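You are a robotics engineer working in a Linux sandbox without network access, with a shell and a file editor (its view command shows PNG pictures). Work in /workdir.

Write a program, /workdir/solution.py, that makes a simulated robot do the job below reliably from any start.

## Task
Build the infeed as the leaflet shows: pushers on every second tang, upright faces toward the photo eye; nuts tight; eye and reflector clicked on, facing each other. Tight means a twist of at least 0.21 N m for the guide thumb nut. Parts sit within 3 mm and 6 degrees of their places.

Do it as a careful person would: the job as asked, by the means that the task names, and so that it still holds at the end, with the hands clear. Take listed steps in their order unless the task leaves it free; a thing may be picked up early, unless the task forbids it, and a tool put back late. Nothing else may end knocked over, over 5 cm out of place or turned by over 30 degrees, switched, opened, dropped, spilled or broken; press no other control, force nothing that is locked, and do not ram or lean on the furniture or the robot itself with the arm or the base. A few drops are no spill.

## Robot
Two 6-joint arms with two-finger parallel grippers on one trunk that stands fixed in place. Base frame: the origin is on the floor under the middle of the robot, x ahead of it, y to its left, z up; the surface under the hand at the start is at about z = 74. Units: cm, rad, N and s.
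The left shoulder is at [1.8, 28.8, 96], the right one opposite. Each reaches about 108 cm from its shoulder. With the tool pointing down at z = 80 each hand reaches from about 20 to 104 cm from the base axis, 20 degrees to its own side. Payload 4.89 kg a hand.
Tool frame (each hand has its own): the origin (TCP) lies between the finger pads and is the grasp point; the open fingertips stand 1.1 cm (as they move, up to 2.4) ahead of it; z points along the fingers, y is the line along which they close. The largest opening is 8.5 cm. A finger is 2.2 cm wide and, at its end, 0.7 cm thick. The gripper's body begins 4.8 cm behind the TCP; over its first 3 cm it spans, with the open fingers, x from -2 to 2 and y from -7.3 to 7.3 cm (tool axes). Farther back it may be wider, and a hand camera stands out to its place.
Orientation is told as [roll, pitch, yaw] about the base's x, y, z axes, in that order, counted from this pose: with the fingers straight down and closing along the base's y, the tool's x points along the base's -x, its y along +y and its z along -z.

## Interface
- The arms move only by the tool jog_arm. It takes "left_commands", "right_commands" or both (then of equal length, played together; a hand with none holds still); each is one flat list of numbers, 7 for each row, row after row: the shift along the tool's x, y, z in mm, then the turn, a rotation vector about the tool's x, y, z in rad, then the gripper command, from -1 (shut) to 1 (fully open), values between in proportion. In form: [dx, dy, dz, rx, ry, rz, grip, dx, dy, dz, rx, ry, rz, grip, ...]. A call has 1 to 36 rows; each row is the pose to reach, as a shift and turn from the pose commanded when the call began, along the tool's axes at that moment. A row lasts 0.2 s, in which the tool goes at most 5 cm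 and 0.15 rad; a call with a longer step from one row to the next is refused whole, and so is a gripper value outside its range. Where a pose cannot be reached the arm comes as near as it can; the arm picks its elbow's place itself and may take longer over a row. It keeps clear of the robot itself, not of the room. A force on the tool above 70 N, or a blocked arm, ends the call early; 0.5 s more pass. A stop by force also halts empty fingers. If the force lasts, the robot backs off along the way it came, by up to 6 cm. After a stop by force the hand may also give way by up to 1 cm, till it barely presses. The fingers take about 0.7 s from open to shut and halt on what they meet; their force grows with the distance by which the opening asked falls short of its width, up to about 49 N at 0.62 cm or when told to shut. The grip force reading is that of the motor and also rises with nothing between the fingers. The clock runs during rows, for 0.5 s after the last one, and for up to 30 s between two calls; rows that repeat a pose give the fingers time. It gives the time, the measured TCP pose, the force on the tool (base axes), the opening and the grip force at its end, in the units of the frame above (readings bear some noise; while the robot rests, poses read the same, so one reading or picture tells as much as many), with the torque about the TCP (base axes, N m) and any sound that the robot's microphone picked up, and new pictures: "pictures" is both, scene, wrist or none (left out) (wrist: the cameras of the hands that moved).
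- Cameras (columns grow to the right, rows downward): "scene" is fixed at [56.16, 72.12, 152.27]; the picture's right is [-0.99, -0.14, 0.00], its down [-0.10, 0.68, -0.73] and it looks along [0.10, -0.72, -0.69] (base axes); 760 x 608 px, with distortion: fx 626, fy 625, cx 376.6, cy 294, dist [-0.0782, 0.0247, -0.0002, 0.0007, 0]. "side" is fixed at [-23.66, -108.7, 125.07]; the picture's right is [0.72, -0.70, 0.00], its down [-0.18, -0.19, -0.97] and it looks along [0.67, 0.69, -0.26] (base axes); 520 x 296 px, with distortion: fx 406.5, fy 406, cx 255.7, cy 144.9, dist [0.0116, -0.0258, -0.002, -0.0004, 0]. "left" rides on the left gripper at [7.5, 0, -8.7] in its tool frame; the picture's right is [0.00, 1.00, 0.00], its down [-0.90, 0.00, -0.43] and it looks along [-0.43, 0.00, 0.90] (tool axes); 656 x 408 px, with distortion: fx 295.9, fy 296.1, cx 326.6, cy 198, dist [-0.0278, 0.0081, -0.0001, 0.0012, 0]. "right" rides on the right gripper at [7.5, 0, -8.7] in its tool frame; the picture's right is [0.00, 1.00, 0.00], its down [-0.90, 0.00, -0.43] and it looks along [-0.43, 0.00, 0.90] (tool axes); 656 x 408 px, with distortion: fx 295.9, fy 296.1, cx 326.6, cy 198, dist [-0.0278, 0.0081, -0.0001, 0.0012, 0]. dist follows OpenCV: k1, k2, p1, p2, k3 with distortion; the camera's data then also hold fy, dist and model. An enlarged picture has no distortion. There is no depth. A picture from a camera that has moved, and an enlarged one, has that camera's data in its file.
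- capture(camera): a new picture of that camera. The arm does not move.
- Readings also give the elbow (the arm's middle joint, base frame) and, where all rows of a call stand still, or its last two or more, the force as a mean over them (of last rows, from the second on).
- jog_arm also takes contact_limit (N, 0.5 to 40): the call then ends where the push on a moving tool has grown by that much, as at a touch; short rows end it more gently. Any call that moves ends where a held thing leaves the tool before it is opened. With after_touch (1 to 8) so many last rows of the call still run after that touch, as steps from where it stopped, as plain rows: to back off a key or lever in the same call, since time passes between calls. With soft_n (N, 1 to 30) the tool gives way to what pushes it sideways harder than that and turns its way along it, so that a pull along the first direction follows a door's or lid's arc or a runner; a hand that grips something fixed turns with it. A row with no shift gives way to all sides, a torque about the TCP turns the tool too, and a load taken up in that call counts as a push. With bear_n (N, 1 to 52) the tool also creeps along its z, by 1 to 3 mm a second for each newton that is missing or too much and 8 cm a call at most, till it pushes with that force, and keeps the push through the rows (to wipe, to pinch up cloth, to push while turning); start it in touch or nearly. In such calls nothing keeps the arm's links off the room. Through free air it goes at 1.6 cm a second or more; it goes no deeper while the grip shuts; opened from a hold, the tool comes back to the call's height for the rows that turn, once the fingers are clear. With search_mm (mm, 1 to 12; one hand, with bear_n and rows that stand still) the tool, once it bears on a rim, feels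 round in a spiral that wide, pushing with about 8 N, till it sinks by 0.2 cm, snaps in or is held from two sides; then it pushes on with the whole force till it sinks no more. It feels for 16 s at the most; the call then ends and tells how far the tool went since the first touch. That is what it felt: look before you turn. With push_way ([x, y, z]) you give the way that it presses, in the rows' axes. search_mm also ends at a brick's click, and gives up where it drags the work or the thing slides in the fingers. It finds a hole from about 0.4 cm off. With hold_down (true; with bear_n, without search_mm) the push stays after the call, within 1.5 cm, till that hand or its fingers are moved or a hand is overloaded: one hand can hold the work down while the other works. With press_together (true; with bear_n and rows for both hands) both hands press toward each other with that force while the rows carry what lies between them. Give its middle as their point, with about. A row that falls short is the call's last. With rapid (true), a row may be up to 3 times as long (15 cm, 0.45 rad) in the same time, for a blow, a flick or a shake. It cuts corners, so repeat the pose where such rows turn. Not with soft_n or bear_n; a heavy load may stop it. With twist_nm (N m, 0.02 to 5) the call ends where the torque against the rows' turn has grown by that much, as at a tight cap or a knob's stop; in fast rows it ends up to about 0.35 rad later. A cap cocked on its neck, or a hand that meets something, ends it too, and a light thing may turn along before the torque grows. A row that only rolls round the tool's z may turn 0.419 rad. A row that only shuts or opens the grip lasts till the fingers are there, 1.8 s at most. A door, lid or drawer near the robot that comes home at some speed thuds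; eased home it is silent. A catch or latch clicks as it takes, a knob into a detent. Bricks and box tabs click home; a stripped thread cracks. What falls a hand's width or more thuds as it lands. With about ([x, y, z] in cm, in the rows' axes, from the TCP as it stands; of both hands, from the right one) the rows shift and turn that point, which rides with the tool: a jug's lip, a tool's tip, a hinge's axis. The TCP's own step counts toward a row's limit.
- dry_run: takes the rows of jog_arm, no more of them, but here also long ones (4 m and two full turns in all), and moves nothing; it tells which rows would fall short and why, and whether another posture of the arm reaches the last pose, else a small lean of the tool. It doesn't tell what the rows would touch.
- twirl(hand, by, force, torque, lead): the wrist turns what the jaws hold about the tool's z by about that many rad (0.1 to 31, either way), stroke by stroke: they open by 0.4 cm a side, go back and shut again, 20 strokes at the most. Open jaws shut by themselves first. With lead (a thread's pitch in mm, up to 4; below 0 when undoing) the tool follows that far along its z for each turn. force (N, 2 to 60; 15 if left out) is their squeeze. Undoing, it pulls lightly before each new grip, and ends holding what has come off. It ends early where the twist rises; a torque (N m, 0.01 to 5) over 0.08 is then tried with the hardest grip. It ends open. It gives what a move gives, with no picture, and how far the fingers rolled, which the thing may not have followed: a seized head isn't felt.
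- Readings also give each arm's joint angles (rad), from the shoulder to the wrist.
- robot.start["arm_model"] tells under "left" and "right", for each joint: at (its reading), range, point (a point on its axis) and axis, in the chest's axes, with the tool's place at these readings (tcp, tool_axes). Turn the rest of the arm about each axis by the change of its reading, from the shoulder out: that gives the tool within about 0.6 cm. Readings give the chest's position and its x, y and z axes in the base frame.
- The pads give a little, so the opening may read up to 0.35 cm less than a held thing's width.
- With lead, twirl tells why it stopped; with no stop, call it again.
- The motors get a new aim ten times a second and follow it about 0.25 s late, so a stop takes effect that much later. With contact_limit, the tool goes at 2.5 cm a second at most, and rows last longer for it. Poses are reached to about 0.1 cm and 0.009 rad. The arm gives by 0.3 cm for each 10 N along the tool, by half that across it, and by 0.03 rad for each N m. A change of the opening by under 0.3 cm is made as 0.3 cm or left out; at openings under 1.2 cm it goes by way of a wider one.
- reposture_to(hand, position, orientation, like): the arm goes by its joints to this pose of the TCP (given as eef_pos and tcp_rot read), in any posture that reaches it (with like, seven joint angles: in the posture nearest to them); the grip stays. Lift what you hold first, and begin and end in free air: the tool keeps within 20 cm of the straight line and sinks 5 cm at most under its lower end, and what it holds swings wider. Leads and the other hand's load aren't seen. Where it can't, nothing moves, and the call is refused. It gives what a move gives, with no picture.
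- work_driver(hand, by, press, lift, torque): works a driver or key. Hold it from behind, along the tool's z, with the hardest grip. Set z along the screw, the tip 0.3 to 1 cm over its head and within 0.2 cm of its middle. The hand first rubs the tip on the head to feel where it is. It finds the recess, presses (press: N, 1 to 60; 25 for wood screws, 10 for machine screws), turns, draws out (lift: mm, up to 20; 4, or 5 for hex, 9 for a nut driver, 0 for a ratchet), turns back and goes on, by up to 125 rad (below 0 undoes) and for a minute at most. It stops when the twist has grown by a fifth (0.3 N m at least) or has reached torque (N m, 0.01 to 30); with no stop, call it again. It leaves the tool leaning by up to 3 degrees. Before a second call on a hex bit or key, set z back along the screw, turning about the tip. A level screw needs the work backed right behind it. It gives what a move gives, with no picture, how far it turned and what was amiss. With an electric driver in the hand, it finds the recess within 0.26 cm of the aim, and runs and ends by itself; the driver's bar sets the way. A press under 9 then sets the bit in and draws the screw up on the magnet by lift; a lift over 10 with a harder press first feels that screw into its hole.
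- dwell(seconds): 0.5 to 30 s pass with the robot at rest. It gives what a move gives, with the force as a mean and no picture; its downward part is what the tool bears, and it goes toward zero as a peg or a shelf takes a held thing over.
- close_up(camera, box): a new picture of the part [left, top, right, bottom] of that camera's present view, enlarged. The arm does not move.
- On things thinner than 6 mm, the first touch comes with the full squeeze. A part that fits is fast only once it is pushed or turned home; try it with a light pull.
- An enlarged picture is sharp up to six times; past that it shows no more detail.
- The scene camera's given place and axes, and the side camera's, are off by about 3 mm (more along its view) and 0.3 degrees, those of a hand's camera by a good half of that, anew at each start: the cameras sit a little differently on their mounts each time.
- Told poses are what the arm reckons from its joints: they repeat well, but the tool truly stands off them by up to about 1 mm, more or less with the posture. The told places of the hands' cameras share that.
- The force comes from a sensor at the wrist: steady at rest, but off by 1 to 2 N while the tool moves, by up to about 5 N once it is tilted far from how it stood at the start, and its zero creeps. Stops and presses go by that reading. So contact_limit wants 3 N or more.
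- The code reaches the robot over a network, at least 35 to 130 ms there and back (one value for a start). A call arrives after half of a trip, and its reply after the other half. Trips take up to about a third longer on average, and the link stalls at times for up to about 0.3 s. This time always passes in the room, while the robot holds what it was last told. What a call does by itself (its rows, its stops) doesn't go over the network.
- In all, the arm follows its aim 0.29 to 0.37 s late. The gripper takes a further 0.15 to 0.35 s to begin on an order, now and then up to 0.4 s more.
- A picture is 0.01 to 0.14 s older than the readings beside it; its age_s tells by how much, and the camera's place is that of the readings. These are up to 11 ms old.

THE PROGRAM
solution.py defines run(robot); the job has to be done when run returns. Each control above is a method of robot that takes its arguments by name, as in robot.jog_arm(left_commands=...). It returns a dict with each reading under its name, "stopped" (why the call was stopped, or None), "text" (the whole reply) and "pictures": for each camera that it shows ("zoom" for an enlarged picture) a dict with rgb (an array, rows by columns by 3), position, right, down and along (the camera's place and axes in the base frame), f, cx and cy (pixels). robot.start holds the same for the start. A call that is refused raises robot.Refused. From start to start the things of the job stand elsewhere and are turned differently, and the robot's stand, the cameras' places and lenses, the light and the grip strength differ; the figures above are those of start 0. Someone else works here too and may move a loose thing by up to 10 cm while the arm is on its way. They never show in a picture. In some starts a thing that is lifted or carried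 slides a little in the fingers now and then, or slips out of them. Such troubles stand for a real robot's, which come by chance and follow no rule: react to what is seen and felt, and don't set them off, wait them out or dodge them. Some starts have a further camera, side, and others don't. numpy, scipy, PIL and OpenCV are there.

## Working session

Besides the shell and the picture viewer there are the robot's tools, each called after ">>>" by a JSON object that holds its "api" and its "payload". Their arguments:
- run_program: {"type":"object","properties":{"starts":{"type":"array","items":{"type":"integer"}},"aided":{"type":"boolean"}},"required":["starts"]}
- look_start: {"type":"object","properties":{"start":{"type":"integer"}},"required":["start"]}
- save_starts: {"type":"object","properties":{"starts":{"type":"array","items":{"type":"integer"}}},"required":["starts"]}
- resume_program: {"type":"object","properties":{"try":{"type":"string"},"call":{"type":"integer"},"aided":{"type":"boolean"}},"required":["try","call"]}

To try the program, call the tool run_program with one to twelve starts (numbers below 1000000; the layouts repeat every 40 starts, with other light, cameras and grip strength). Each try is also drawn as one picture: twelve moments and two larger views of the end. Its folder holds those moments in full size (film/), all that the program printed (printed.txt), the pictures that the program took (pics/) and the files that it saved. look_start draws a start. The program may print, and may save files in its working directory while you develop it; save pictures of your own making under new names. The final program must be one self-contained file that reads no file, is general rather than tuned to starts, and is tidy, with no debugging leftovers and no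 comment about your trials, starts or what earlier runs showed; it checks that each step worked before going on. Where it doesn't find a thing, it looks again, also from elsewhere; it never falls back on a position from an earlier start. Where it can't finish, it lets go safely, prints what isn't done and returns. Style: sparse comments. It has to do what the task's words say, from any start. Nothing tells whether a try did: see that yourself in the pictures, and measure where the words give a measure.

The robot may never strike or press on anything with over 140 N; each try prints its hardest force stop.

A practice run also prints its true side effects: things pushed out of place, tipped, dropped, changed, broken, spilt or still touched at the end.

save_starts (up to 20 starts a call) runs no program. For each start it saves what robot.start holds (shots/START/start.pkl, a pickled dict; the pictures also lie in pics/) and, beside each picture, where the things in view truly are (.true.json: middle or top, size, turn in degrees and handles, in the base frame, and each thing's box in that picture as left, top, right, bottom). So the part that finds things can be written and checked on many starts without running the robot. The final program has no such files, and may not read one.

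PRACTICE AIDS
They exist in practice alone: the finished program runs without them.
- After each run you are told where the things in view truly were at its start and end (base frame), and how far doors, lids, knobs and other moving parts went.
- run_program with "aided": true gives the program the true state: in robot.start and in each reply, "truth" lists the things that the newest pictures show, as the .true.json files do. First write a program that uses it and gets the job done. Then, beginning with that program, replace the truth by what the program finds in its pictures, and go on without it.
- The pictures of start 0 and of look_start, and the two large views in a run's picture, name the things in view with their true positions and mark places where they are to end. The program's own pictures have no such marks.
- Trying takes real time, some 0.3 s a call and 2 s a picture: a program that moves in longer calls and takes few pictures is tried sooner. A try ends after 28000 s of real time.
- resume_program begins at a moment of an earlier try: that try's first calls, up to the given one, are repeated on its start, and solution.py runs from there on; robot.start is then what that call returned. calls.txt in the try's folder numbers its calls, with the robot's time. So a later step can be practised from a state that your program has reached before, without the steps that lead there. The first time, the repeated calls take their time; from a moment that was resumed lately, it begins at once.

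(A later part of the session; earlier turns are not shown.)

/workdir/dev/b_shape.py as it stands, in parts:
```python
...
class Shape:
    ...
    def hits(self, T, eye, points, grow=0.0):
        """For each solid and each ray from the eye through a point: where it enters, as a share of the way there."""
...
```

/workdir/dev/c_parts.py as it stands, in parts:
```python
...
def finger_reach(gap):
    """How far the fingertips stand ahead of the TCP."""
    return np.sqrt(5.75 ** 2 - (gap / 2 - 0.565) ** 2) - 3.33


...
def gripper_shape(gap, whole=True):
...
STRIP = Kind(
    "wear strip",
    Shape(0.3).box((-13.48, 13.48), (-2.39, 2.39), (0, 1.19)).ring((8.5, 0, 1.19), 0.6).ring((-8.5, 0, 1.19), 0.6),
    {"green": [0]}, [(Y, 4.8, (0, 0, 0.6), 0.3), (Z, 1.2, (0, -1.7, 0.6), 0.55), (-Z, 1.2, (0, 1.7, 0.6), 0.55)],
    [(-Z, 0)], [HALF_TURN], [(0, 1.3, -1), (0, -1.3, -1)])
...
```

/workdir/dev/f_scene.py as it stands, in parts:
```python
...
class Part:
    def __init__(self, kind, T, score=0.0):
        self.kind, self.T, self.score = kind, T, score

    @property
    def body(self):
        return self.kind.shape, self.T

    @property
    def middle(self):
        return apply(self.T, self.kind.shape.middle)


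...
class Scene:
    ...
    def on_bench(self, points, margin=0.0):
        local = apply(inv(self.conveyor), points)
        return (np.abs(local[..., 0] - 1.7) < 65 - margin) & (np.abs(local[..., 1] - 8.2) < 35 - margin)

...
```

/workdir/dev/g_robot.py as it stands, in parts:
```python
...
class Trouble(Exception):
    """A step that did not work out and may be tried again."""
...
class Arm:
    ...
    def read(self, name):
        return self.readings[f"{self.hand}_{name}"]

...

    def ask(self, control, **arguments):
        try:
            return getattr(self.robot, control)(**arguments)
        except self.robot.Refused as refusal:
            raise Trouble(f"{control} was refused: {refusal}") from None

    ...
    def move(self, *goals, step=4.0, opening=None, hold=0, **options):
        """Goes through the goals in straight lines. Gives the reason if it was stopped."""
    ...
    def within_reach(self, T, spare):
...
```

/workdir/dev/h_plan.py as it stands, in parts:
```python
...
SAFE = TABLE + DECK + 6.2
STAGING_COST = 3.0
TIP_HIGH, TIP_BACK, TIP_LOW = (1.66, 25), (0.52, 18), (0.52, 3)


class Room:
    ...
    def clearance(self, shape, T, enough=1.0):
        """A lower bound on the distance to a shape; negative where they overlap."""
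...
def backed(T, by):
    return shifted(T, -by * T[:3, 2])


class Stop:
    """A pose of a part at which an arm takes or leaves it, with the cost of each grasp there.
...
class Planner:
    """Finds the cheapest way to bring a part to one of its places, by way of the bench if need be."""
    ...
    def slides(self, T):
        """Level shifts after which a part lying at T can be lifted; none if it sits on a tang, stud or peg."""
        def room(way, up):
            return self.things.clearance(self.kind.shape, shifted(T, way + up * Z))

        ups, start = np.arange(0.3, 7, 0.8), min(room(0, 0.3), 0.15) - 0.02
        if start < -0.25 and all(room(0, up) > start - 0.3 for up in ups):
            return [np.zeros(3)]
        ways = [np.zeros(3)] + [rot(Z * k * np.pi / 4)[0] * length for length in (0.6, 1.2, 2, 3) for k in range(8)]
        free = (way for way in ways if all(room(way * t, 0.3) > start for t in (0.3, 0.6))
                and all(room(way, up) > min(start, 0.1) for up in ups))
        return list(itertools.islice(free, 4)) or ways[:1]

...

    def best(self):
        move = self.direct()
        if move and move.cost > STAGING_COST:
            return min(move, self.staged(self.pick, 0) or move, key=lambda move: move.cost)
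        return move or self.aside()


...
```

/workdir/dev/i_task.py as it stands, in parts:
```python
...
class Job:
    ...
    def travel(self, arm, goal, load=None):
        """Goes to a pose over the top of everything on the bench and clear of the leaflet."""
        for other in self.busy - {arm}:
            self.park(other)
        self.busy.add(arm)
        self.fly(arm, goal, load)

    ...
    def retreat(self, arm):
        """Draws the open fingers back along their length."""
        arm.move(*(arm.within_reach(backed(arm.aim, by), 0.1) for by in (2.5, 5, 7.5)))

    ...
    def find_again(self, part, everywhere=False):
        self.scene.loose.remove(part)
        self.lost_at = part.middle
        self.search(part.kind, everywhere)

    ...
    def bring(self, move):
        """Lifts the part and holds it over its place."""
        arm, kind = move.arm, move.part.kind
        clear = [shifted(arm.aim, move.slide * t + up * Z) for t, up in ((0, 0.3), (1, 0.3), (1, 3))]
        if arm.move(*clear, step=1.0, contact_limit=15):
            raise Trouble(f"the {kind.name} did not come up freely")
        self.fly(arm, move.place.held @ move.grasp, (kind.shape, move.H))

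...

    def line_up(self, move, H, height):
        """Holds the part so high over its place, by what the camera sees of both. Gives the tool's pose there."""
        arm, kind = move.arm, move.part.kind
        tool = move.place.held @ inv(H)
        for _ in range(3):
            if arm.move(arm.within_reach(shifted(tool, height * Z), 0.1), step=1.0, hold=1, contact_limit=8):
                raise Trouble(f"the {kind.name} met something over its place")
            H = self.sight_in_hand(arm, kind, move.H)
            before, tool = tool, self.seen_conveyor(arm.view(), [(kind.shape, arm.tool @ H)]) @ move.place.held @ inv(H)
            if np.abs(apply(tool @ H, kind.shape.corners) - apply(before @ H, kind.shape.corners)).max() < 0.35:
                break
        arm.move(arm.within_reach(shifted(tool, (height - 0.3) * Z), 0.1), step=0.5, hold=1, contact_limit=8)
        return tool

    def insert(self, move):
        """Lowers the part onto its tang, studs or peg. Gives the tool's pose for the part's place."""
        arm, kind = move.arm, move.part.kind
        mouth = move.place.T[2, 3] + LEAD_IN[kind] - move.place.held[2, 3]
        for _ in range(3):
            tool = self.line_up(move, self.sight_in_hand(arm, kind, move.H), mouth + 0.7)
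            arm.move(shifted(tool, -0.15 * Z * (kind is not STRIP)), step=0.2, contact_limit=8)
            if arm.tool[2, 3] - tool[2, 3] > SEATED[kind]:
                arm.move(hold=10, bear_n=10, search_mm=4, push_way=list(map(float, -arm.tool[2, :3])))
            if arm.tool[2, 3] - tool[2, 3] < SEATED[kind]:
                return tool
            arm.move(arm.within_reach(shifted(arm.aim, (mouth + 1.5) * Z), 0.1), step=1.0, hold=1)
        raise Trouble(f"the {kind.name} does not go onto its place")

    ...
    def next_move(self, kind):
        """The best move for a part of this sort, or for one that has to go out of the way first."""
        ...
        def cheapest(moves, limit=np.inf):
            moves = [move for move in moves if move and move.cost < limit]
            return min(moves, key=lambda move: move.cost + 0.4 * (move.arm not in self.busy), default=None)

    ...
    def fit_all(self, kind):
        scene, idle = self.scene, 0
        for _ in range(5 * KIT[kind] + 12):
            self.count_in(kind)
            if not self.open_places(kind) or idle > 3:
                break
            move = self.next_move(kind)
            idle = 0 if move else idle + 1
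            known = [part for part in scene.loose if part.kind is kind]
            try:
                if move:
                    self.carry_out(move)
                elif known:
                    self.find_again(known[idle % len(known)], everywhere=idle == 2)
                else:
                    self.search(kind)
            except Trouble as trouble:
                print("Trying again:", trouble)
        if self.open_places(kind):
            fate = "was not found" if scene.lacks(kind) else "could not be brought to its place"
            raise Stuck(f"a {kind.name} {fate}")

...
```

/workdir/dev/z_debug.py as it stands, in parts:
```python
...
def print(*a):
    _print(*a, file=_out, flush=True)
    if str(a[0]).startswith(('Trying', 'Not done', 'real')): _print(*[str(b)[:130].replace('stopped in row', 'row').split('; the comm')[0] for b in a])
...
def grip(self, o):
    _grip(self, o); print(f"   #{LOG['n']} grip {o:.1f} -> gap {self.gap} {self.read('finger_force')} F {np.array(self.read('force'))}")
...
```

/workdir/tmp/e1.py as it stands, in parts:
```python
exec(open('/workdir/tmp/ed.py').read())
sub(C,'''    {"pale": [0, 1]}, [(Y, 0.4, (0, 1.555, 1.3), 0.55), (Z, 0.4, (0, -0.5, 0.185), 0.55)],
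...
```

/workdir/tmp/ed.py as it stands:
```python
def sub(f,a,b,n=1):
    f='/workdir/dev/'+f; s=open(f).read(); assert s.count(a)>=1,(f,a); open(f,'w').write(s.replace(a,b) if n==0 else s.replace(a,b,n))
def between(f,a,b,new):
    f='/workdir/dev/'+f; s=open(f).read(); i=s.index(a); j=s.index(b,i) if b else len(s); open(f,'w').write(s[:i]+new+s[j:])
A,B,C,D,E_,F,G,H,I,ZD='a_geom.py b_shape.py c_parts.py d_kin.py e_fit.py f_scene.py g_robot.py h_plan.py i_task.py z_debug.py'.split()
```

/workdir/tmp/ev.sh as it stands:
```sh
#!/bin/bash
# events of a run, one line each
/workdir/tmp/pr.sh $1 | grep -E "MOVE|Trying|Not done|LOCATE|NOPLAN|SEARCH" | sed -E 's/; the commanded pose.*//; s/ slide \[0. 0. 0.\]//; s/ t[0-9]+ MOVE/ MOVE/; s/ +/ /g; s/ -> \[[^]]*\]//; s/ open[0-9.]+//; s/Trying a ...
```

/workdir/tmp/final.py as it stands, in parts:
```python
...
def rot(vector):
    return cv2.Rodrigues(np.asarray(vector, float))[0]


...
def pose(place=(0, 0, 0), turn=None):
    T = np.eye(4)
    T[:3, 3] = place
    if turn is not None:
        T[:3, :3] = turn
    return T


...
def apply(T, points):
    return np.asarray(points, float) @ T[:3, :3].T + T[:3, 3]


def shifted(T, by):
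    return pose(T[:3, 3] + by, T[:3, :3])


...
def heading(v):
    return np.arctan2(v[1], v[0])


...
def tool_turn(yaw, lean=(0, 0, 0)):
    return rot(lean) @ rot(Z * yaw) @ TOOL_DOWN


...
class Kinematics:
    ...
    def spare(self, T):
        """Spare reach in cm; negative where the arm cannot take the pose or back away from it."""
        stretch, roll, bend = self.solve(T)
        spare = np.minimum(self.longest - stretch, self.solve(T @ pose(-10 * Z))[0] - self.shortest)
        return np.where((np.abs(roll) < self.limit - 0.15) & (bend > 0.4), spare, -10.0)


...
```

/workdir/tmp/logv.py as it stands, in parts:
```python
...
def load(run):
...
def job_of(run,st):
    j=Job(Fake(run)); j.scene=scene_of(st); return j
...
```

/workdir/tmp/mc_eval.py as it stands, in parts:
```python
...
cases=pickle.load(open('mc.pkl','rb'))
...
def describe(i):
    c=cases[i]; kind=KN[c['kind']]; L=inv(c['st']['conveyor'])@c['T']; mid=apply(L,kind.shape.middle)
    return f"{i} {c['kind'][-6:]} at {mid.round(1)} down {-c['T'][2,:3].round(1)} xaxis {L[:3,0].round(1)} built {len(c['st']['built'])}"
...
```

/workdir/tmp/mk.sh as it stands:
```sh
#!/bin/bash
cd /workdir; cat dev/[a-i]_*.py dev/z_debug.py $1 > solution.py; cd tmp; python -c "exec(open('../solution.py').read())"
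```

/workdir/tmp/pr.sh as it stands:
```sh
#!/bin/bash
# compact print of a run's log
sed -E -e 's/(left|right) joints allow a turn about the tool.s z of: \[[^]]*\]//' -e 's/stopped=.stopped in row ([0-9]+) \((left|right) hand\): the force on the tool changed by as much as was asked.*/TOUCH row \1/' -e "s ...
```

```bash
cd /workdir && python - <<'E'
exec(open('tmp/ed.py').read())
sub(H,'''    def best(self):
''','''    def dragging(self):
        """An arm, a pose of its shut fingers on top of the part, and a level shift after which it can be taken."""
        shape, T, fingers = self.kind.shape, self.part.T, gripper_shape(0.0)

        def free(shape, poses, margin):
            return all(self.things.clearance(shape, U) > margin for U in poses)

        leans = [0 * X] + [angle * rot(Z * k * np.pi / 4)[0] for angle in (0.3, 0.6) for k in range(8)]
        tools = []
        for lean, along, yaw in itertools.product(leans, (0, 4, -4)[:1 + 2 * self.kind.long], np.arange(8) * np.pi / 4):
            within = self.part.middle + along * T[:3, 0]
            height = 10 - 20 * min(shape.hits(T, within + 10 * Z, [within - 10 * Z]).min(), 0.5)
            tool = backed(pose(within + height * Z, tool_turn(yaw + heading(T[:, 0]), lean)), finger_reach(0))
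            if free(fingers, (backed(tool, by) for by in (0, 1, 2.5, 5, 8)), 0.15):
                tools.append(tool)
        start = min(self.things.clearance(shape, T), 0.1) - 0.1
        for length, k in itertools.product((1.2, 2, 3, 4.5, 7, 10, 15, 22), range(8)) if tools else ():
            ways = np.outer(np.linspace(0, length, int(length) + 2)[1:], rot(Z * k * np.pi / 4)[0])
            end = shifted(T, ways[-1])
            if self.scene.on_bench(apply(end, shape.corners), 1.0).all() and free(
                    shape, (shifted(T, way) for way in ways), start) and free(shape, [end], start + 0.5):
                stop = Stop(self, end)
                for tool, arm in itertools.product(tools, self.arms) if self.cheapest(stop, [stop]) else ():
                    poses = [tool, *(shifted(tool, way) for way in ways), backed(shifted(tool, ways[-1]), 4)]
                    if arm.kin.spare(np.array(poses)).min() > 0.5 and free(fingers, poses, 0.15):
                        return arm, tool, ways[-1]
        return None

    def best(self):
''')
sub(I,'''    def line_up(self''','''    def drag(self, part):
        """Draws a part that the fingers cannot get round into the open, with their tips on its top."""
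        plan = Planner(self.scene, self.arms, part).dragging()
        if plan:
            arm, tool, way = plan
            self.travel(arm, backed(tool, 7))
            arm.grip(0)
            arm.move(arm.within_reach(backed(tool, 7), 0.1))
            if not arm.move(arm.within_reach(backed(tool, 3.5), 0.1), backed(tool, 1.5), step=1.0, contact_limit=6):
                if arm.move(shifted(tool, -0.8 * Z), step=0.3, contact_limit=4):
                    arm.move(shifted(arm.aim, way), step=0.3, bear_n=12, push_way=arm.down)
                    part.T = shifted(part.T, way)
            self.retreat(arm)

    def line_up(self''')
sub(I,'push_way=list(map(float, -arm.tool[2, :3]))','push_way=arm.down',0)
sub(G,'''    def ask(self''','''    @property
    def down(self):
        return list(map(float, -self.tool[2, :3]))

    def ask(self''')
sub(I,'''                    self.find_again(known[idle % len(known)], everywhere=idle == 2)
''','''                    part = known[idle % len(known)]
                    if idle > 2:
                        self.drag(part)
                    self.find_again(part, everywhere=idle == 2)
''')
sub(I,'idle > 3:','idle > 6:')
sub(I,'''        """Lifts the part and holds it over its place."""
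        arm, kind = move.arm, move.part.kind
        clear = [shifted(arm.aim, move.slide * t + up * Z) for t, up in ((0, 0.3), (1, 0.3), (1, 3))]
        if arm.move(*clear, step=1.0, contact_limit=15):
            raise Trouble(f"the {kind.name} did not come up freely")
''','''        """Lifts the part, by feel if it lies against something, and holds it over its place."""
        arm, kind, things = move.arm, move.part.kind, move.pick.planner.things
        if move.slide.any() or any(things.clearance(kind.shape, shifted(move.pick.T, up * Z)) < 0.1 for up in (0.3, 3)):
            clear = [shifted(arm.aim, move.slide * t + up * Z) for t, up in ((0, 0.3), (1, 0.3), (1, 3))]
            if arm.move(*clear, step=1.0, contact_limit=15):
                raise Trouble(f"the {kind.name} did not come up freely")
''')
E
tmp/mk.sh; cd tmp; cat > t30.py <<'E'
import sys; sys.argv=sys.argv[:1]
exec(open('/workdir/tmp/mc_eval.py').read())
vs,L=load('031_start107'); j=job_of('031_start107',L['states'][276]); print([p.kind.name for p in j.scene.loose])
T=[l[4][0] for l in L['locates'] if l[1]=='wear strip'][-1]; part=Part(STRIP,T,1); j.scene.loose.append(part)
t=time.time(); r=Planner(j.scene,j.arms,part).dragging(); print(time.time()-t, r and (r[0].hand,r[1],r[2]))
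part.T=shifted(T,r[2]); m=j.next_move(STRIP); print(m and (m.cost,m.place.final,m.pick.tools[m.index],m.opening))
for i in [96,792,101,940,134,403,280,653,151,153,164,296,298,638,654,762,981,1095,129,238,807,1058,1065]:
    c=cases[i]; j=job_of(c['run'],c['st']); part=Part(KN[c['kind']],c['T'],1.0); j.scene.loose=[part]
    t=time.time(); r=Planner(j.scene,j.arms,part).dragging(); print(describe(i),'%.0fs'%(time.time()-t), r and (r[0].hand,r[1][:3,2].round(1),r[2].round(1)),flush=True)
E
timeout 560 python t30.py
```

```text
['photo eye', 'thumb nut', 'side guide', 'thumb nut', 'reflector', 'side guide', 'thumb nut']
0.7780427932739258 ('left', array([[-0.02,  1.  ,  0.  , 94.19],
       [ 1.  ,  0.02,  0.  , 23.79],
       [ 0.  ,  0.  , -1.  , 77.58],
       [ 0.  ,  0.  ,  0.  ,  1.  ]]), array([-3., -0.,  0.]))
(np.float64(0.0), True, array([[-0.02,  1.  ,  0.  , 91.19],
       [ 1.  ,  0.02,  0.  , 23.79],
       [ 0.  ,  0.  , -1.  , 76.42],
       [ 0.  ,  0.  ,  0.  ,  1.  ]]), np.float64(6.4))
96 pusher at [-7.3 -7.2 -3.4] down [ 0.   1.  -0.1] xaxis [ 0.1  1.  -0. ] built 0 0s ('left', array([ 0.3,  0. , -1. ]), array([-0.8, -0.8,  0. ]))
792 pusher at [-3.6 -6.9 -3.6] down [-0.8 -0.   0.5] xaxis [0.5 0.  0.8] built 2 0s ('left', array([ 0.6,  0. , -0.8]), array([-2., -0.,  0.]))
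101 pusher at [-5.5  0.1  0.7] down [-0.9  0.   0.4] xaxis [-0.   0.4  0.9] built 0 0s ('left', array([ 0.2,  0.2, -1. ]), array([7., 0., 0.]))
940 pusher at [-8.1  2.   0.8] down [-0.8  0.   0.5] xaxis [-0.5  0.2  0.8] built 3 1s ('left', array([ 0.,  0., -1.]), array([-10.6, -10.6,   0. ]))
134  guide at [ 7.4 -8.  -3.6] down [-0.  -0.2  1. ] xaxis [ 1. -0.  0.] built 6 1s None
403  guide at [ 0.9 -9.5 -2.3] down [-0. -1. -0.] xaxis [1.  0.1 0. ] built 7 0s None
280  guide at [-0.5  5.5  2. ] down [-0.  -0.8  0.6] xaxis [-1.  -0.2  0. ] built 7 0s None
653 mb nut at [-5.7  7.1 -3.2] down [ 1.   0.  -0.3] xaxis [-0.3  0.1 -1. ] built 9 0s None
151 mb nut at [-6.1 -0.   2.9] down [ 1.  -0.   0.2] xaxis [-0.  -0.2 -1. ] built 9 0s None
153 mb nut at [-6.  -0.4  2.6] down [ 0.7 -0.   0.7] xaxis [ 0.5 -0.5 -0.7] built 9 0s None
164 mb nut at [ 6.4 -0.1  1.5] down [ 0.5 -0.  -0.9] xaxis [ 0.8 -0.3 -0.5] built 11 0s None
296 mb nut at [ 8.8 -0.2  2.5] down [ 1.   0.  -0.1] xaxis [-0.1 -0.  -1. ] built 10 0s None
298 mb nut at [ 8.7 -0.2  2.2] down [ 0.9 -0.  -0.5] xaxis [-0.5 -0.  -0.9] built 10 0s None
638 mb nut at [ 8.7 -0.4  2.6] down [ 1. -0. -0.] xaxis [-0.  0. -1.] built 8 0s None
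654 mb nut at [ 8.4 -0.2  2.6] down [ 0.6  0.  -0.8] xaxis [ 0.1  0.8 -0.6] built 10 0s None
762 mb nut at [7.8 0.2 2.6] down [ 0.6  0.  -0.8] xaxis [ 0.2 -0.8 -0.6] built 11 0s None
981 mb nut at [ 7.5 -0.2  2. ] down [ 1.   0.  -0.1] xaxis [-0.1  0.  -1. ] built 8 0s None
1095 mb nut at [-6.5 -0.2  2.5] down [ 0.5  0.  -0.9] xaxis [ 0.   0.9 -0.5] built 10 0s None
129  strip at [ 0.6 11.8 -2.3] down [ 0.   0.7 -0.7] xaxis [-1.  0. -0.] built 5 2s None
238  strip at [-2.7 12.5 -2.2] down [ 0.   0.8 -0.6] xaxis [-1. -0. -0.] built 4 1s None
807  strip at [-2.6  8.1 -2.3] down [-0.  -0.7 -0.7] xaxis [-1.  0.  0.] built 4 0s ('left', array([ 0.,  0., -1.]), array([0.8, 0.8, 0. ]))
1058  strip at [-2.2 -8.7 -1.4] down [-0.1 -0.4 -0.9] xaxis [-1.   0.   0.1] built 4 1s ('left', array([ 0.,  0., -1.]), array([-1.4,  1.4,  0. ]))
1065  strip at [ 0.1  9.8 -3.2] down [ 0.   0.1 -1. ] xaxis [ 1.  0. -0.] built 5 0s None
```

>>> {"api": "save_starts", "payload": {"starts": [107,106]}}

```text
shots/107: start.pkl, pics/000_scene.true.json, pics/000_right.true.json, pics/000_left.true.json, pics/000_side.true.json
shots/106: start.pkl, pics/000_scene.true.json, pics/000_right.true.json, pics/000_left.true.json, pics/000_side.true.json
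```

```bash
cd /workdir && sed -n '212,216p' runs/031_start107/calls.txt && python tmp/resume.py 031_start107 214 'job.lost_at = np.array([94., 24, 75]); job.fit_all(STRIP); job.fit_all(GUIDE); robot.capture(camera="scene")' && tmp/mk.sh dev/y_resume.py && echo ok
```

```text
212 415.9 s jog_arm
213 417.6 s jog_arm
214 419.0 s jog_arm
215 422.8 s jog_arm
216 422.9 s capture
ok
```

>>> {"api": "resume_program", "payload": {"try": "031_start107", "call": 214}}

```text
start 107: the program ran to its end; ended at 807 s after 170 calls; force stops 0; side effects: none; picture: runs/033_start107/film.png
truly, at the start (base frame, cm): chain pusher middle [59.4, 30.1, 76.3], turned 0.0 degrees; chain pusher middle [65.6, 18.3, 76.3], turned 26.0 degrees; chain pusher middle [88.4, 25.9, 76.3], turned -127.0 degrees; chain pusher middle [79.8, 1.9, 76.3], turned -30.0 degrees; wear strip middle [68.2, 40.1, 74.6], turned -11.0 degrees; side guide middle [68.8, -4.3, 75.0], turned 7.0 degrees; wear strip middle [84.9, 54.4, 74.6], turned -179.0 degrees; side guide middle [76.3, -28.3, 75.0], turned -84.0 degrees; guide thumb nut middle [92.3, 3.8, 75.6], turned -148.0 degrees; guide thumb nut middle [69.0, -27.1, 75.6], turned -76.0 degrees; guide thumb nut middle [88.0, 19.4, 75.6], turned -9.0 degrees; guide thumb nut middle [85.8, -7.7, 75.6], turned -27.0 degrees; photo eye middle [100.0, -13.6, 75.2], turned 31.0 degrees; reflector middle [58.3, -17.6, 75.1], turned -161.0 degrees
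truly, at the end (base frame, cm): 
Trying again: the left arm was stopped on its way: row 7 (left hand): the held thing left the tool
real time 344 cpu 62 MB 400
```

```bash
cd /workdir && ls runs | tail -4 && tmp/ev.sh 033_start107; tmp/pr.sh 033_start107 | grep -E "bear_n|grip|TOUCH" | sed -E 's/ +/ /g' | cut -c1-220 | head -30
```

```text
031_start108
031_start97
031_start98
033_start107
#0 NOPLAN wear strip 0s
 #0 SEARCH wear strip from view 0
 #8 LOCATE wear strip v[0, 1, 2, 3] 10s [94.22 23.8 74.59] down [-0. -0. -1.] s0.93
#8 NOPLAN wear strip 0s [94.22 23.8 74.59] down [-0. -0. -1.]
 #8 SEARCH wear strip from view 4
 #16 LOCATE wear strip v[4, 5, 6, 7] 9s [94.19 23.77 74.59] down [-0. -0. -1.] s0.94
 #24 LOCATE thumb nut v[8, 9, 10, 11] 7s
#62 NOPLAN wear strip 0s [94.19 23.77 74.59] down [-0. -0. -1.]
 #70 SEARCH wear strip from view 25
 #79 LOCATE wear strip v[25, 26, 27, 28] 9s [91.33 23.78 74.59] down [-0. -0. -1.] s0.96
 #85 LOCATE thumb nut v[25, 29, 30, 31] 6s
#85 MOVE wear strip left [91.33 23.78 74.59] s0.96 final w4.8 lean 0,0 cost 0.0
#102 MOVE side guide left [68.66 -4.22 75.03] s1.04 final w0.4 lean 0,0 cost 0.0
#118 MOVE side guide right [76.26 -28.28 75.03] s0.98 staging w0.4 lean 0,0 cost 3.1
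#130 MOVE side guide left [69.02 -14.34 75.03] s1.02 final w0.4 lean 0,0 cost 0.0
  ! the left arm was stopped on its way: stopped in row 7 (left hand): the held thing left the tool
 #141 SEARCH side guide from view 48
 #150 LOCATE side guide v[48, 49, 50, 51] 4s [69.14 -14.45 75.03] down [-0. -0. -1.] s1.00
#150 MOVE side guide left [69.14 -14.45 75.03] s1.00 final w0.4 lean 0,0 cost 0.3
 #65 grip 0.0 -> gap 0.0 29.5 F [ 0.4 -0.5 -1.1]
 #68 jog_arm {'contact_limit': 4} tcp [94.17 23.77 77.46] F [ 0.3 0.7 -0.4] gap 0.0 TOUCH row 8
 #69 jog_arm {'bear_n': 12, } tcp [91.48 23.76 77.45] F [ 4.4 -0.2 11.8] gap 0.0 stopped=None 
 #92 grip 0.0 -> gap 4.8 46.7 F [ 0. 0.1 -1.5]
 #100 grip 6.4 -> gap 6.44 0.1 F [ 0.9 0.6 -1.6]
 #108 grip 0.0 -> gap 0.4 43.7 F [-0.4 -0.1 -1.7]
 #116 grip 2.0 -> gap 2.0 0.1 F [ 0.3 0. -1.7]
 #125 grip 0.0 -> gap 0.4 43.3 F [0.3 0. 0. ]
 #128 jog_arm {'contact_limit': 4} tcp [ 67.8 -13.78 77.21] F [ 0.4 -0.1 1. ] gap 0.4 TOUCH row 9
 #129 grip 2.0 -> gap 2.0 0.1 F [ 0.4 -0.2 0.3]
 #137 grip 0.0 -> gap 0.4 43.1 F [ 0.7 -0.3 -1.1]
 #140 grip 0.6 -> gap 0.6 0.1 F [ 0.5 0.1 -1.7]
 #157 grip 0.0 -> gap 0.4 43.3 F [ 0.6 0.2 -1.3]
 #165 jog_arm {'contact_limit': 8} tcp [76.99 20.8 83. ] F [ 0.3 0.7 -1.7] gap 0.4 TOUCH row 10
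 #166 grip 2.0 -> gap 2.0 0.0 F [ 0.3 0. -2. ]
```

View /workdir/runs/033_start107/film.png

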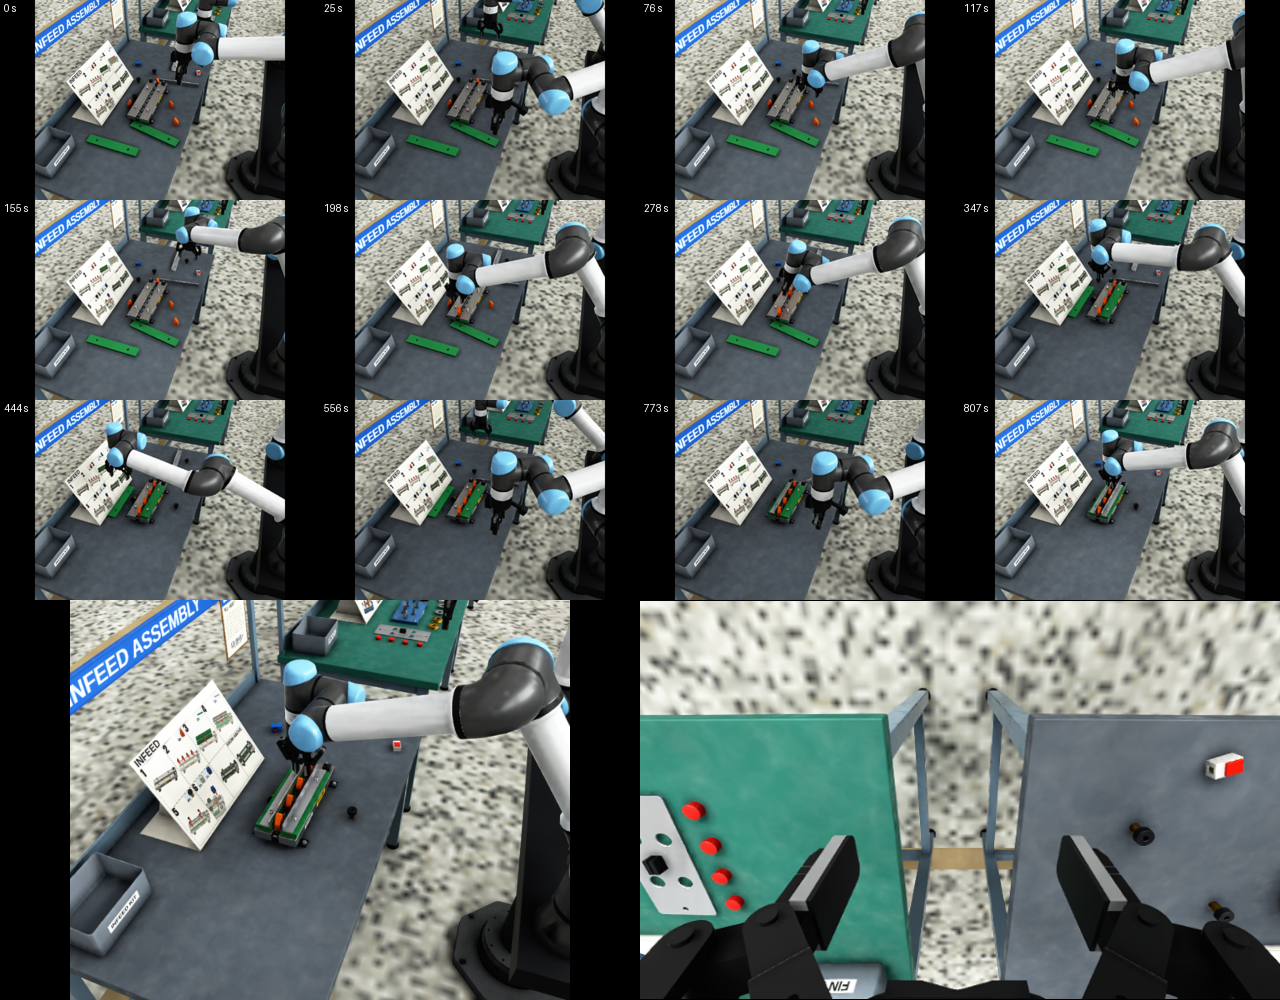

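```bash
cd /workdir && python - <<'E'
exec(open('tmp/ed.py').read())
between(H,'    def dragging(self):','    def best(self):','''    def free(self, shape, poses, margin=0.15):
        return all(self.things.clearance(shape, T) > margin for T in poses)

    def touches(self):
        """Poses in which the tips of the shut fingers rest on top of the part, the most upright first."""
        T = self.part.T
        leans = [0 * X] + [angle * way for angle in (0.3, 0.6) for way in COMPASS]
        for lean, along, way in itertools.product(leans, (0, 4, -4) if self.kind.long else (0,), COMPASS):
            spot = self.part.middle + along * T[:3, 0]
            entry = min(self.kind.shape.hits(T, spot + 10 * Z, [spot - 10 * Z]).min(), 0.5)
            tips = pose(spot + (10 - 20 * entry) * Z, tool_turn(heading(way) + heading(T[:, 0]), lean))
            tool = backed(tips, finger_reach(0))
            if self.free(gripper_shape(0.0), (backed(tool, by) for by in (0, 1, 2.5, 5, 8))):
                yield tool

    def dragging(self):
        """An arm, its touch on the part, and the shortest level shift after which the part can be taken."""
        shape, T, tools = self.kind.shape, self.part.T, list(self.touches())
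        margin = min(self.things.clearance(shape, T), 0.1) - 0.1
        for length, way in itertools.product((1.2, 2, 3, 4.5, 7, 10, 15, 22), COMPASS) if tools else ():
            shifts = np.outer(np.linspace(0, length, int(length) + 2), way)
            path = [shifted(T, by) for by in shifts]
            if (self.scene.on_bench(apply(path[-1], shape.corners), 1.0).all()
                    and self.free(shape, path, margin) and self.free(shape, path[-1:], margin + 0.5)):
                stop = Stop(self, path[-1])
                for tool, arm in itertools.product(tools, self.arms) if self.cheapest(stop, [stop]) else ():
                    poses = [shifted(tool, by) for by in shifts] + [backed(shifted(tool, shifts[-1]), 4)]
                    if arm.kin.spare(np.array(poses)).min() > 0.5 and self.free(gripper_shape(0.0), poses):
                        return arm, tool, shifts[-1]
        return None

''')
sub(H,'''STAGING_COST = 3.0
''','''STAGING_COST = 3.0
COMPASS = [rot(Z * k * np.pi / 4)[0] for k in range(8)]
''')
sub(H,'[rot(Z * k * np.pi / 4)[0] * length for length in (0.6, 1.2, 2, 3) for k in range(8)]','[way * length for length in (0.6, 1.2, 2, 3) for way in COMPASS]')
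between(I,'    def drag(self, part):','    def line_up(self','''    def drag(self, part):
        """Draws a part that the fingers cannot get round into the open, with their tips on its top."""
        plan = Planner(self.scene, self.arms, part).dragging()
        if not plan:
            return
        arm, tool, shift = plan
        self.travel(arm, backed(tool, 7))
        arm.grip(0)
        arm.move(arm.within_reach(backed(tool, 7), 0.1))
        blocked = arm.move(arm.within_reach(backed(tool, 3.5), 0.1), backed(tool, 1.5), step=1.0, contact_limit=6)
        if not blocked and arm.move(shifted(tool, -0.8 * Z), step=0.3, contact_limit=4):
            arm.move(shifted(arm.aim, shift), step=0.3, bear_n=12, push_way=arm.down)
            part.T = shifted(part.T, shift)
        self.retreat(arm)

''')
sub(I,'''        arm, kind, things = move.arm, move.part.kind, move.pick.planner.things
        if move.slide.any() or any(things.clearance(kind.shape, shifted(move.pick.T, up * Z)) < 0.1 for up in (0.3, 3)):
''','''        arm, kind, above = move.arm, move.part.kind, [shifted(move.pick.T, up * Z) for up in (0.3, 1.5, 3)]
        if move.slide.any() or not move.pick.planner.free(kind.shape, above):
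''')
E
awk 'length>120{print FILENAME": "FNR}' dev/[a-i]_*.py; cd tmp && timeout 500 python t30.py | cut -c1-150 | grep -v None; cd .. && python tmp/resume.py 031_start107 214 'job.lost_at = np.array([94., 24, 75]); [job.fit_all(k) for k in KIT]; [job.park(a) for a in list(job.busy)]' && tmp/mk.sh dev/y_resume.py && echo ok
```

```text
['photo eye', 'thumb nut', 'side guide', 'thumb nut', 'reflector', 'side guide', 'thumb nut']
0.8433594703674316 ('left', array([[-0.02,  1.  ,  0.  , 94.19],
       [ 1.  ,  0.02,  0.  , 23.79],
       [ 0.  ,  0.  , -1.  , 77.58],
       [ 0.  ,  0.  ,  0.  ,  1.  ]]), array([-3., -0.,  0.]))
(np.float64(0.0), True, array([[-0.02,  1.  ,  0.  , 91.19],
       [ 1.  ,  0.02,  0.  , 23.79],
       [ 0.  ,  0.  , -1.  , 76.42],
       [ 0.  ,  0.  ,  0.  ,  1.  ]]), np.float64(6.4))
96 pusher at [-7.3 -7.2 -3.4] down [ 0.   1.  -0.1] xaxis [ 0.1  1.  -0. ] built 0 0s ('left', array([ 0.3,  0. , -1. ]), array([-0.8, -0.8,  0. ]))
792 pusher at [-3.6 -6.9 -3.6] down [-0.8 -0.   0.5] xaxis [0.5 0.  0.8] built 2 0s ('left', array([ 0.6,  0. , -0.8]), array([-2., -0.,  0.]))
101 pusher at [-5.5  0.1  0.7] down [-0.9  0.   0.4] xaxis [-0.   0.4  0.9] built 0 0s ('left', array([ 0.2,  0.2, -1. ]), array([7., 0., 0.]))
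940 pusher at [-8.1  2.   0.8] down [-0.8  0.   0.5] xaxis [-0.5  0.2  0.8] built 3 1s ('left', array([ 0.,  0., -1.]), array([-10.6, -10.6,   0. ]))
807  strip at [-2.6  8.1 -2.3] down [-0.  -0.7 -0.7] xaxis [-1.  0.  0.] built 4 1s ('left', array([ 0.,  0., -1.]), array([0.8, 0.8, 0. ]))
1058  strip at [-2.2 -8.7 -1.4] down [-0.1 -0.4 -0.9] xaxis [-1.   0.   0.1] built 4 1s ('left', array([ 0.,  0., -1.]), array([-1.4,  1.4,  0. ]))
ok
```

>>> {"api": "resume_program", "payload": {"try": "031_start107", "call": 214}}

```text
start 107: the program ran to its end; ended at 3412 s after 1021 calls; force stops 0; side effects: none; picture: runs/034_start107/film.png
truly, at the start (base frame, cm): chain pusher middle [59.4, 30.1, 76.3], turned 0.0 degrees; chain pusher middle [65.6, 18.3, 76.3], turned 26.0 degrees; chain pusher middle [88.4, 25.9, 76.3], turned -127.0 degrees; chain pusher middle [79.8, 1.9, 76.3], turned -30.0 degrees; wear strip middle [68.2, 40.1, 74.6], turned -11.0 degrees; side guide middle [68.8, -4.3, 75.0], turned 7.0 degrees; wear strip middle [84.9, 54.4, 74.6], turned -179.0 degrees; side guide middle [76.3, -28.3, 75.0], turned -84.0 degrees; guide thumb nut middle [92.3, 3.8, 75.6], turned -148.0 degrees; guide thumb nut middle [69.0, -27.1, 75.6], turned -76.0 degrees; guide thumb nut middle [88.0, 19.4, 75.6], turned -9.0 degrees; guide thumb nut middle [85.8, -7.7, 75.6], turned -27.0 degrees; photo eye middle [100.0, -13.6, 75.2], turned 31.0 degrees; reflector middle [58.3, -17.6, 75.1], turned -161.0 degrees
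truly, at the end (base frame, cm): chain pusher middle [79.0, 33.1, 80.5], turned -90.0 degrees; chain pusher middle [79.0, 10.3, 80.5], turned -90.0 degrees; chain pusher middle [79.0, 17.8, 80.5], turned -90.0 degrees; chain pusher middle [79.0, 25.5, 80.5], turned -90.0 degrees; wear strip middle [82.5, 21.6, 79.1], turned -90.0 degrees; side guide middle [82.3, 21.6, 80.7], turned 90.0 degrees; wear strip middle [75.5, 21.7, 79.1], turned 90.0 degrees; side guide middle [75.7, 21.6, 80.7], turned -90.0 degrees; guide thumb nut middle [82.5, 13.2, 81.7], turned -153.0 degrees; guide thumb nut middle [82.5, 30.2, 81.7], turned 143.0 degrees; guide thumb nut middle [75.5, 30.2, 81.7], turned -137.0 degrees; guide thumb nut middle [75.5, 13.2, 81.7], turned -115.0 degrees; photo eye middle [83.2, 5.5, 81.5], turned -90.0 degrees; reflector middle [75.2, 5.5, 81.5], turned -90.0 degrees
Trying again: the left arm was stopped on its way: row 7 (left hand): the held thing left the tool
Trying again: the thumb nut is not between the fingers
Trying again: the left arm was stopped on its way: row 5 (left hand): the held thing left the tool
Trying again: the left arm was stopped on its way: row 21 (left hand): the held thing left the tool
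real time 2386 cpu 349 MB 404
```

```bash
cd /workdir && cat dev/[a-i]_*.py > solution.py && wc solution.py && python -m py_compile solution.py && tmp/ev.sh 034_start107 | head -150
```

```text
  1990  12352 102051 solution.py
#0 NOPLAN wear strip 0s
 #0 SEARCH wear strip from view 0
 #8 LOCATE wear strip v[0, 1, 2, 3] 9s [94.22 23.79 74.59] down [-0. -0. -1.] s0.93
#8 NOPLAN wear strip 0s [94.22 23.79 74.59] down [-0. -0. -1.]
 #8 SEARCH wear strip from view 4
 #16 LOCATE wear strip v[4, 5, 6, 7] 9s [94.2 23.77 74.59] down [-0. -0. -1.] s0.95
 #24 LOCATE thumb nut v[8, 9, 10, 11] 7s [88.12 20.51 75.2 ] down [0.96 -0. -0.27] s0.82
#62 NOPLAN wear strip 0s [94.2 23.77 74.59] down [-0. -0. -1.]
 #70 SEARCH wear strip from view 25
 #79 LOCATE wear strip v[25, 26, 27, 28] 9s [91.36 23.83 74.59] down [-0. -0. -1.] s0.97
 #85 LOCATE thumb nut v[25, 29, 30, 31] 5s
#85 MOVE wear strip left [91.36 23.83 74.59] s0.97 final w4.8 lean 0,0 cost 0.0
#102 MOVE side guide left [68.67 -4.21 75.03] s1.04 final w0.4 lean 0,0 cost 0.0
#118 MOVE side guide right [76.26 -28.3 75.03] s0.98 staging w0.4 lean 0,0 cost 3.1
#130 MOVE side guide left [69.02 -14.34 75.03] s1.02 final w0.4 lean 0,0 cost 0.0
  ! the left arm was stopped on its way: stopped in row 7 (left hand): the held thing left the tool
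 #141 SEARCH side guide from view 48
 #150 LOCATE side guide v[48, 49, 50, 51] 9s [68.8 -14.19 75.03] down [-0. -0. -1.] s0.99
#150 MOVE side guide left [68.8 -14.19 75.03] s0.99 final w0.4 lean 0,0 cost 0.3
#168 MOVE thumb nut left [62.77 18.67 75.6 ] s1.08 final w2.8 lean 0,0 cost 0.0
#192 MOVE thumb nut right [85.87 -7.69 75.6 ] s1.05 final w2.8 lean 0,0 cost 0.0
#217 MOVE thumb nut left [68.98 -26.92 75.6 ] s1.13 final w2.8 lean 4,4 cost 1.1
  ! the thumb nut is not between the fingers
 #227 SEARCH thumb nut from view 77
 #236 LOCATE thumb nut v[77, 78, 79, 80] 3s [64.19 -23.57 75.2 ] down [0.96 0. -0.27] s0.95
 #253 LOCATE reflector v[84, 85, 86, 87] 3s
 #259 LOCATE reflector v[84, 88, 89, 90] 4s
 #268 LOCATE reflector v[91, 92, 93, 94] 1s [58.34 -17.55 75.06] down [-1. 0. -0.] s1.05
 #277 LOCATE thumb nut v[95, 96, 97, 98] 6s
 #283 LOCATE thumb nut v[95, 99, 100, 101] 4s
 #292 LOCATE thumb nut v[102, 103, 104, 105] 6s
 #300 LOCATE thumb nut v[106, 107, 108, 109] 3s
 #308 LOCATE thumb nut v[110, 111, 112, 113] 6s
#322 MOVE thumb nut right [64.19 -23.44 75.2 ] s0.97 staging w2.8 lean 44,30 cost 5.7
#336 MOVE thumb nut left [69.02 -14.34 75.6 ] s1.05 final w2.8 lean 0,0 cost 0.0
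  ! the left arm was stopped on its way: stopped in row 5 (left hand): the held thing left the tool
 #348 SEARCH thumb nut from view 125
 #357 LOCATE thumb nut v[125, 126, 127, 128] 4s [76.54 -4.13 75.2 ] down [0.96 0. -0.27] s0.95
 #380 LOCATE thumb nut v[134, 135, 136, 137] 5s
 #389 LOCATE reflector v[138, 139, 140, 141] 3s
 #395 LOCATE reflector v[138, 142, 143, 144] 1s [58.32 -17.56 75.06] down [-1. -0. -0.] s1.02
 #404 LOCATE thumb nut v[145, 146, 147, 148] 5s
 #410 LOCATE thumb nut v[145, 149, 150, 151] 3s
 #422 LOCATE thumb nut v[153, 154, 155, 156] 3s
#433 MOVE thumb nut right [76.56 -4.17 75.2 ] s1.08 staging w2.8 lean 29,45 cost 5.6
#446 MOVE thumb nut left [75.01 -5.33 75.6 ] s1.02 final w2.8 lean 0,0 cost 0.0
#472 NOPLAN thumb nut 0s
 #472 SEARCH thumb nut from view 172
 #494 LOCATE thumb nut v[176, 177, 178, 179] 6s
 #506 LOCATE thumb nut v[181, 182, 183, 184] 6s
 #518 LOCATE thumb nut v[186, 187, 188, 189] 3s
 #526 LOCATE thumb nut v[190, 191, 192, 193] 5s
#540 NOPLAN thumb nut 0s
 #540 SEARCH thumb nut from view 199
 #561 LOCATE reflector v[203, 204, 205, 206] 4s
 #567 LOCATE reflector v[203, 207, 208, 209] 3s
 #576 LOCATE reflector v[210, 211, 212, 213] 1s [58.34 -17.56 75.06] down [-1. -0. -0.] s1.04
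 #585 LOCATE thumb nut v[214, 215, 216, 217] 6s
 #594 LOCATE reflector v[218, 219, 220, 221] 4s
 #603 LOCATE thumb nut v[222, 223, 224, 225] 6s
 #609 LOCATE reflector v[222, 226, 227, 228] 6s
 #615 LOCATE reflector v[222, 229, 230, 231] 5s
 #626 LOCATE thumb nut v[233, 234, 235, 236] 3s
 #632 LOCATE reflector v[233, 237, 238, 239] 5s
 #638 LOCATE reflector v[233, 240, 241, 242] 5s
 #649 LOCATE reflector v[244, 245, 246, 247] 5s
#654 NOPLAN thumb nut 0s
 #654 SEARCH thumb nut from view 250
 #663 LOCATE reflector v[250, 251, 252, 253] 1s [58.33 -17.57 75.06] down [-1. -0. -0.] s1.02
 #681 LOCATE thumb nut v[257, 258, 259, 260] 6s
 #687 LOCATE thumb nut v[257, 261, 262, 263] 4s
 #699 LOCATE thumb nut v[265, 266, 267, 268] 5s
 #711 LOCATE thumb nut v[270, 271, 272, 273] 3s
 #719 LOCATE thumb nut v[274, 275, 276, 277] 6s
#733 NOPLAN thumb nut 0s
 #733 SEARCH thumb nut from view 283
 #760 LOCATE thumb nut v[289, 290, 291, 292] 6s
 #769 LOCATE reflector v[293, 294, 295, 296] 4s
 #775 LOCATE reflector v[293, 297, 298, 299] 3s
 #784 LOCATE thumb nut v[300, 301, 302, 303] 6s
 #790 LOCATE reflector v[300, 304, 305, 306] 6s
 #796 LOCATE reflector v[300, 307, 308, 309] 6s
 #807 LOCATE thumb nut v[311, 312, 313, 314] 3s
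 #813 LOCATE reflector v[311, 315, 316, 317] 5s
 #819 LOCATE reflector v[311, 318, 319, 320] 5s
 #830 LOCATE reflector v[322, 323, 324, 325] 4s [114.96 35.58 76.31] down [-0.26 -0.39 -0.88] s0.88
#835 NOPLAN thumb nut 0s
 #835 SEARCH thumb nut from view 328
 #857 LOCATE thumb nut v[332, 333, 334, 335] 6s
 #869 LOCATE thumb nut v[337, 338, 339, 340] 5s [86.56 20.43 75.2 ] down [0.96 -0. -0.27] s0.79
#869 MOVE thumb nut left [86.56 20.43 75.2 ] s0.79 staging w3.2 lean 16,4 slide [0.6 0. 0. ] cost 11.3
#882 MOVE thumb nut left [75.01 -5.33 75.39] s0.83 staging w2.8 lean 37,53 cost 6.2
  ! the left arm was stopped on its way: stopped in row 21 (left hand): the held thing left the tool
 #893 SEARCH thumb nut from view 347
 #902 LOCATE thumb nut v[347, 348, 349, 350] 4s [70.93 -16.46 75.2 ] down [0.96 -0. -0.27] s0.96
#902 MOVE thumb nut right [70.93 -16.46 75.2 ] s0.96 staging w2.8 lean 22,53 cost 5.6
#915 MOVE thumb nut left [66.03 -17.35 75.6 ] s1.00 final w2.8 lean 0,0 cost 0.0
#940 MOVE photo eye right [99.75 -13.34 75.18] s0.99 staging w3.6 lean 23,23 cost 9.8
#953 MOVE photo eye right [69.02 -14.34 75.18] s1.09 staging w3.6 lean 45,45 cost 7.4
#965 MOVE photo eye left [69.02 -11.34 75.8 ] s1.05 final w2.4 lean 0,0 cost 0.0
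#987 MOVE reflector right [58.26 -17.51 75.06] s1.13 staging w2.4 lean 37,52 cost 7.1
#1000 MOVE reflector right [66.03 -17.35 75.8 ] s1.13 final w2.4 lean 0,0 cost 0.0
```

```bash
cd /workdir && wc dev/*.py && ls runs | tail -20
```

```text
    82    225   1731 dev/a_geom.py
    99    635   5255 dev/b_shape.py
    48    135   2340 dev/base0.py
   155   1125   7918 dev/c_parts.py
    43    243   2097 dev/d_kin.py
   211   1378  10677 dev/e_fit.py
   457   3106  26134 dev/f_scene.py
   125    586   5292 dev/g_robot.py
   313   2237  17627 dev/h_plan.py
   505   2817  25320 dev/i_task.py
    39    119   2171 dev/x_explore.py
    20    111    985 dev/x_torque.py
    33    179   1478 dev/y_inject.py
    17    123   8411 dev/y_resume.py
    86    601   5000 dev/z_debug.py
  2233  13620 122436 total
029_start88
029_start89
029_start90
029_start91
029_start92
029_start96
030_start100
030_start101
030_start102
030_start103
030_start104
030_start105
031_start103
031_start106
031_start107
031_start108
031_start97
031_start98
033_start107
034_start107
```

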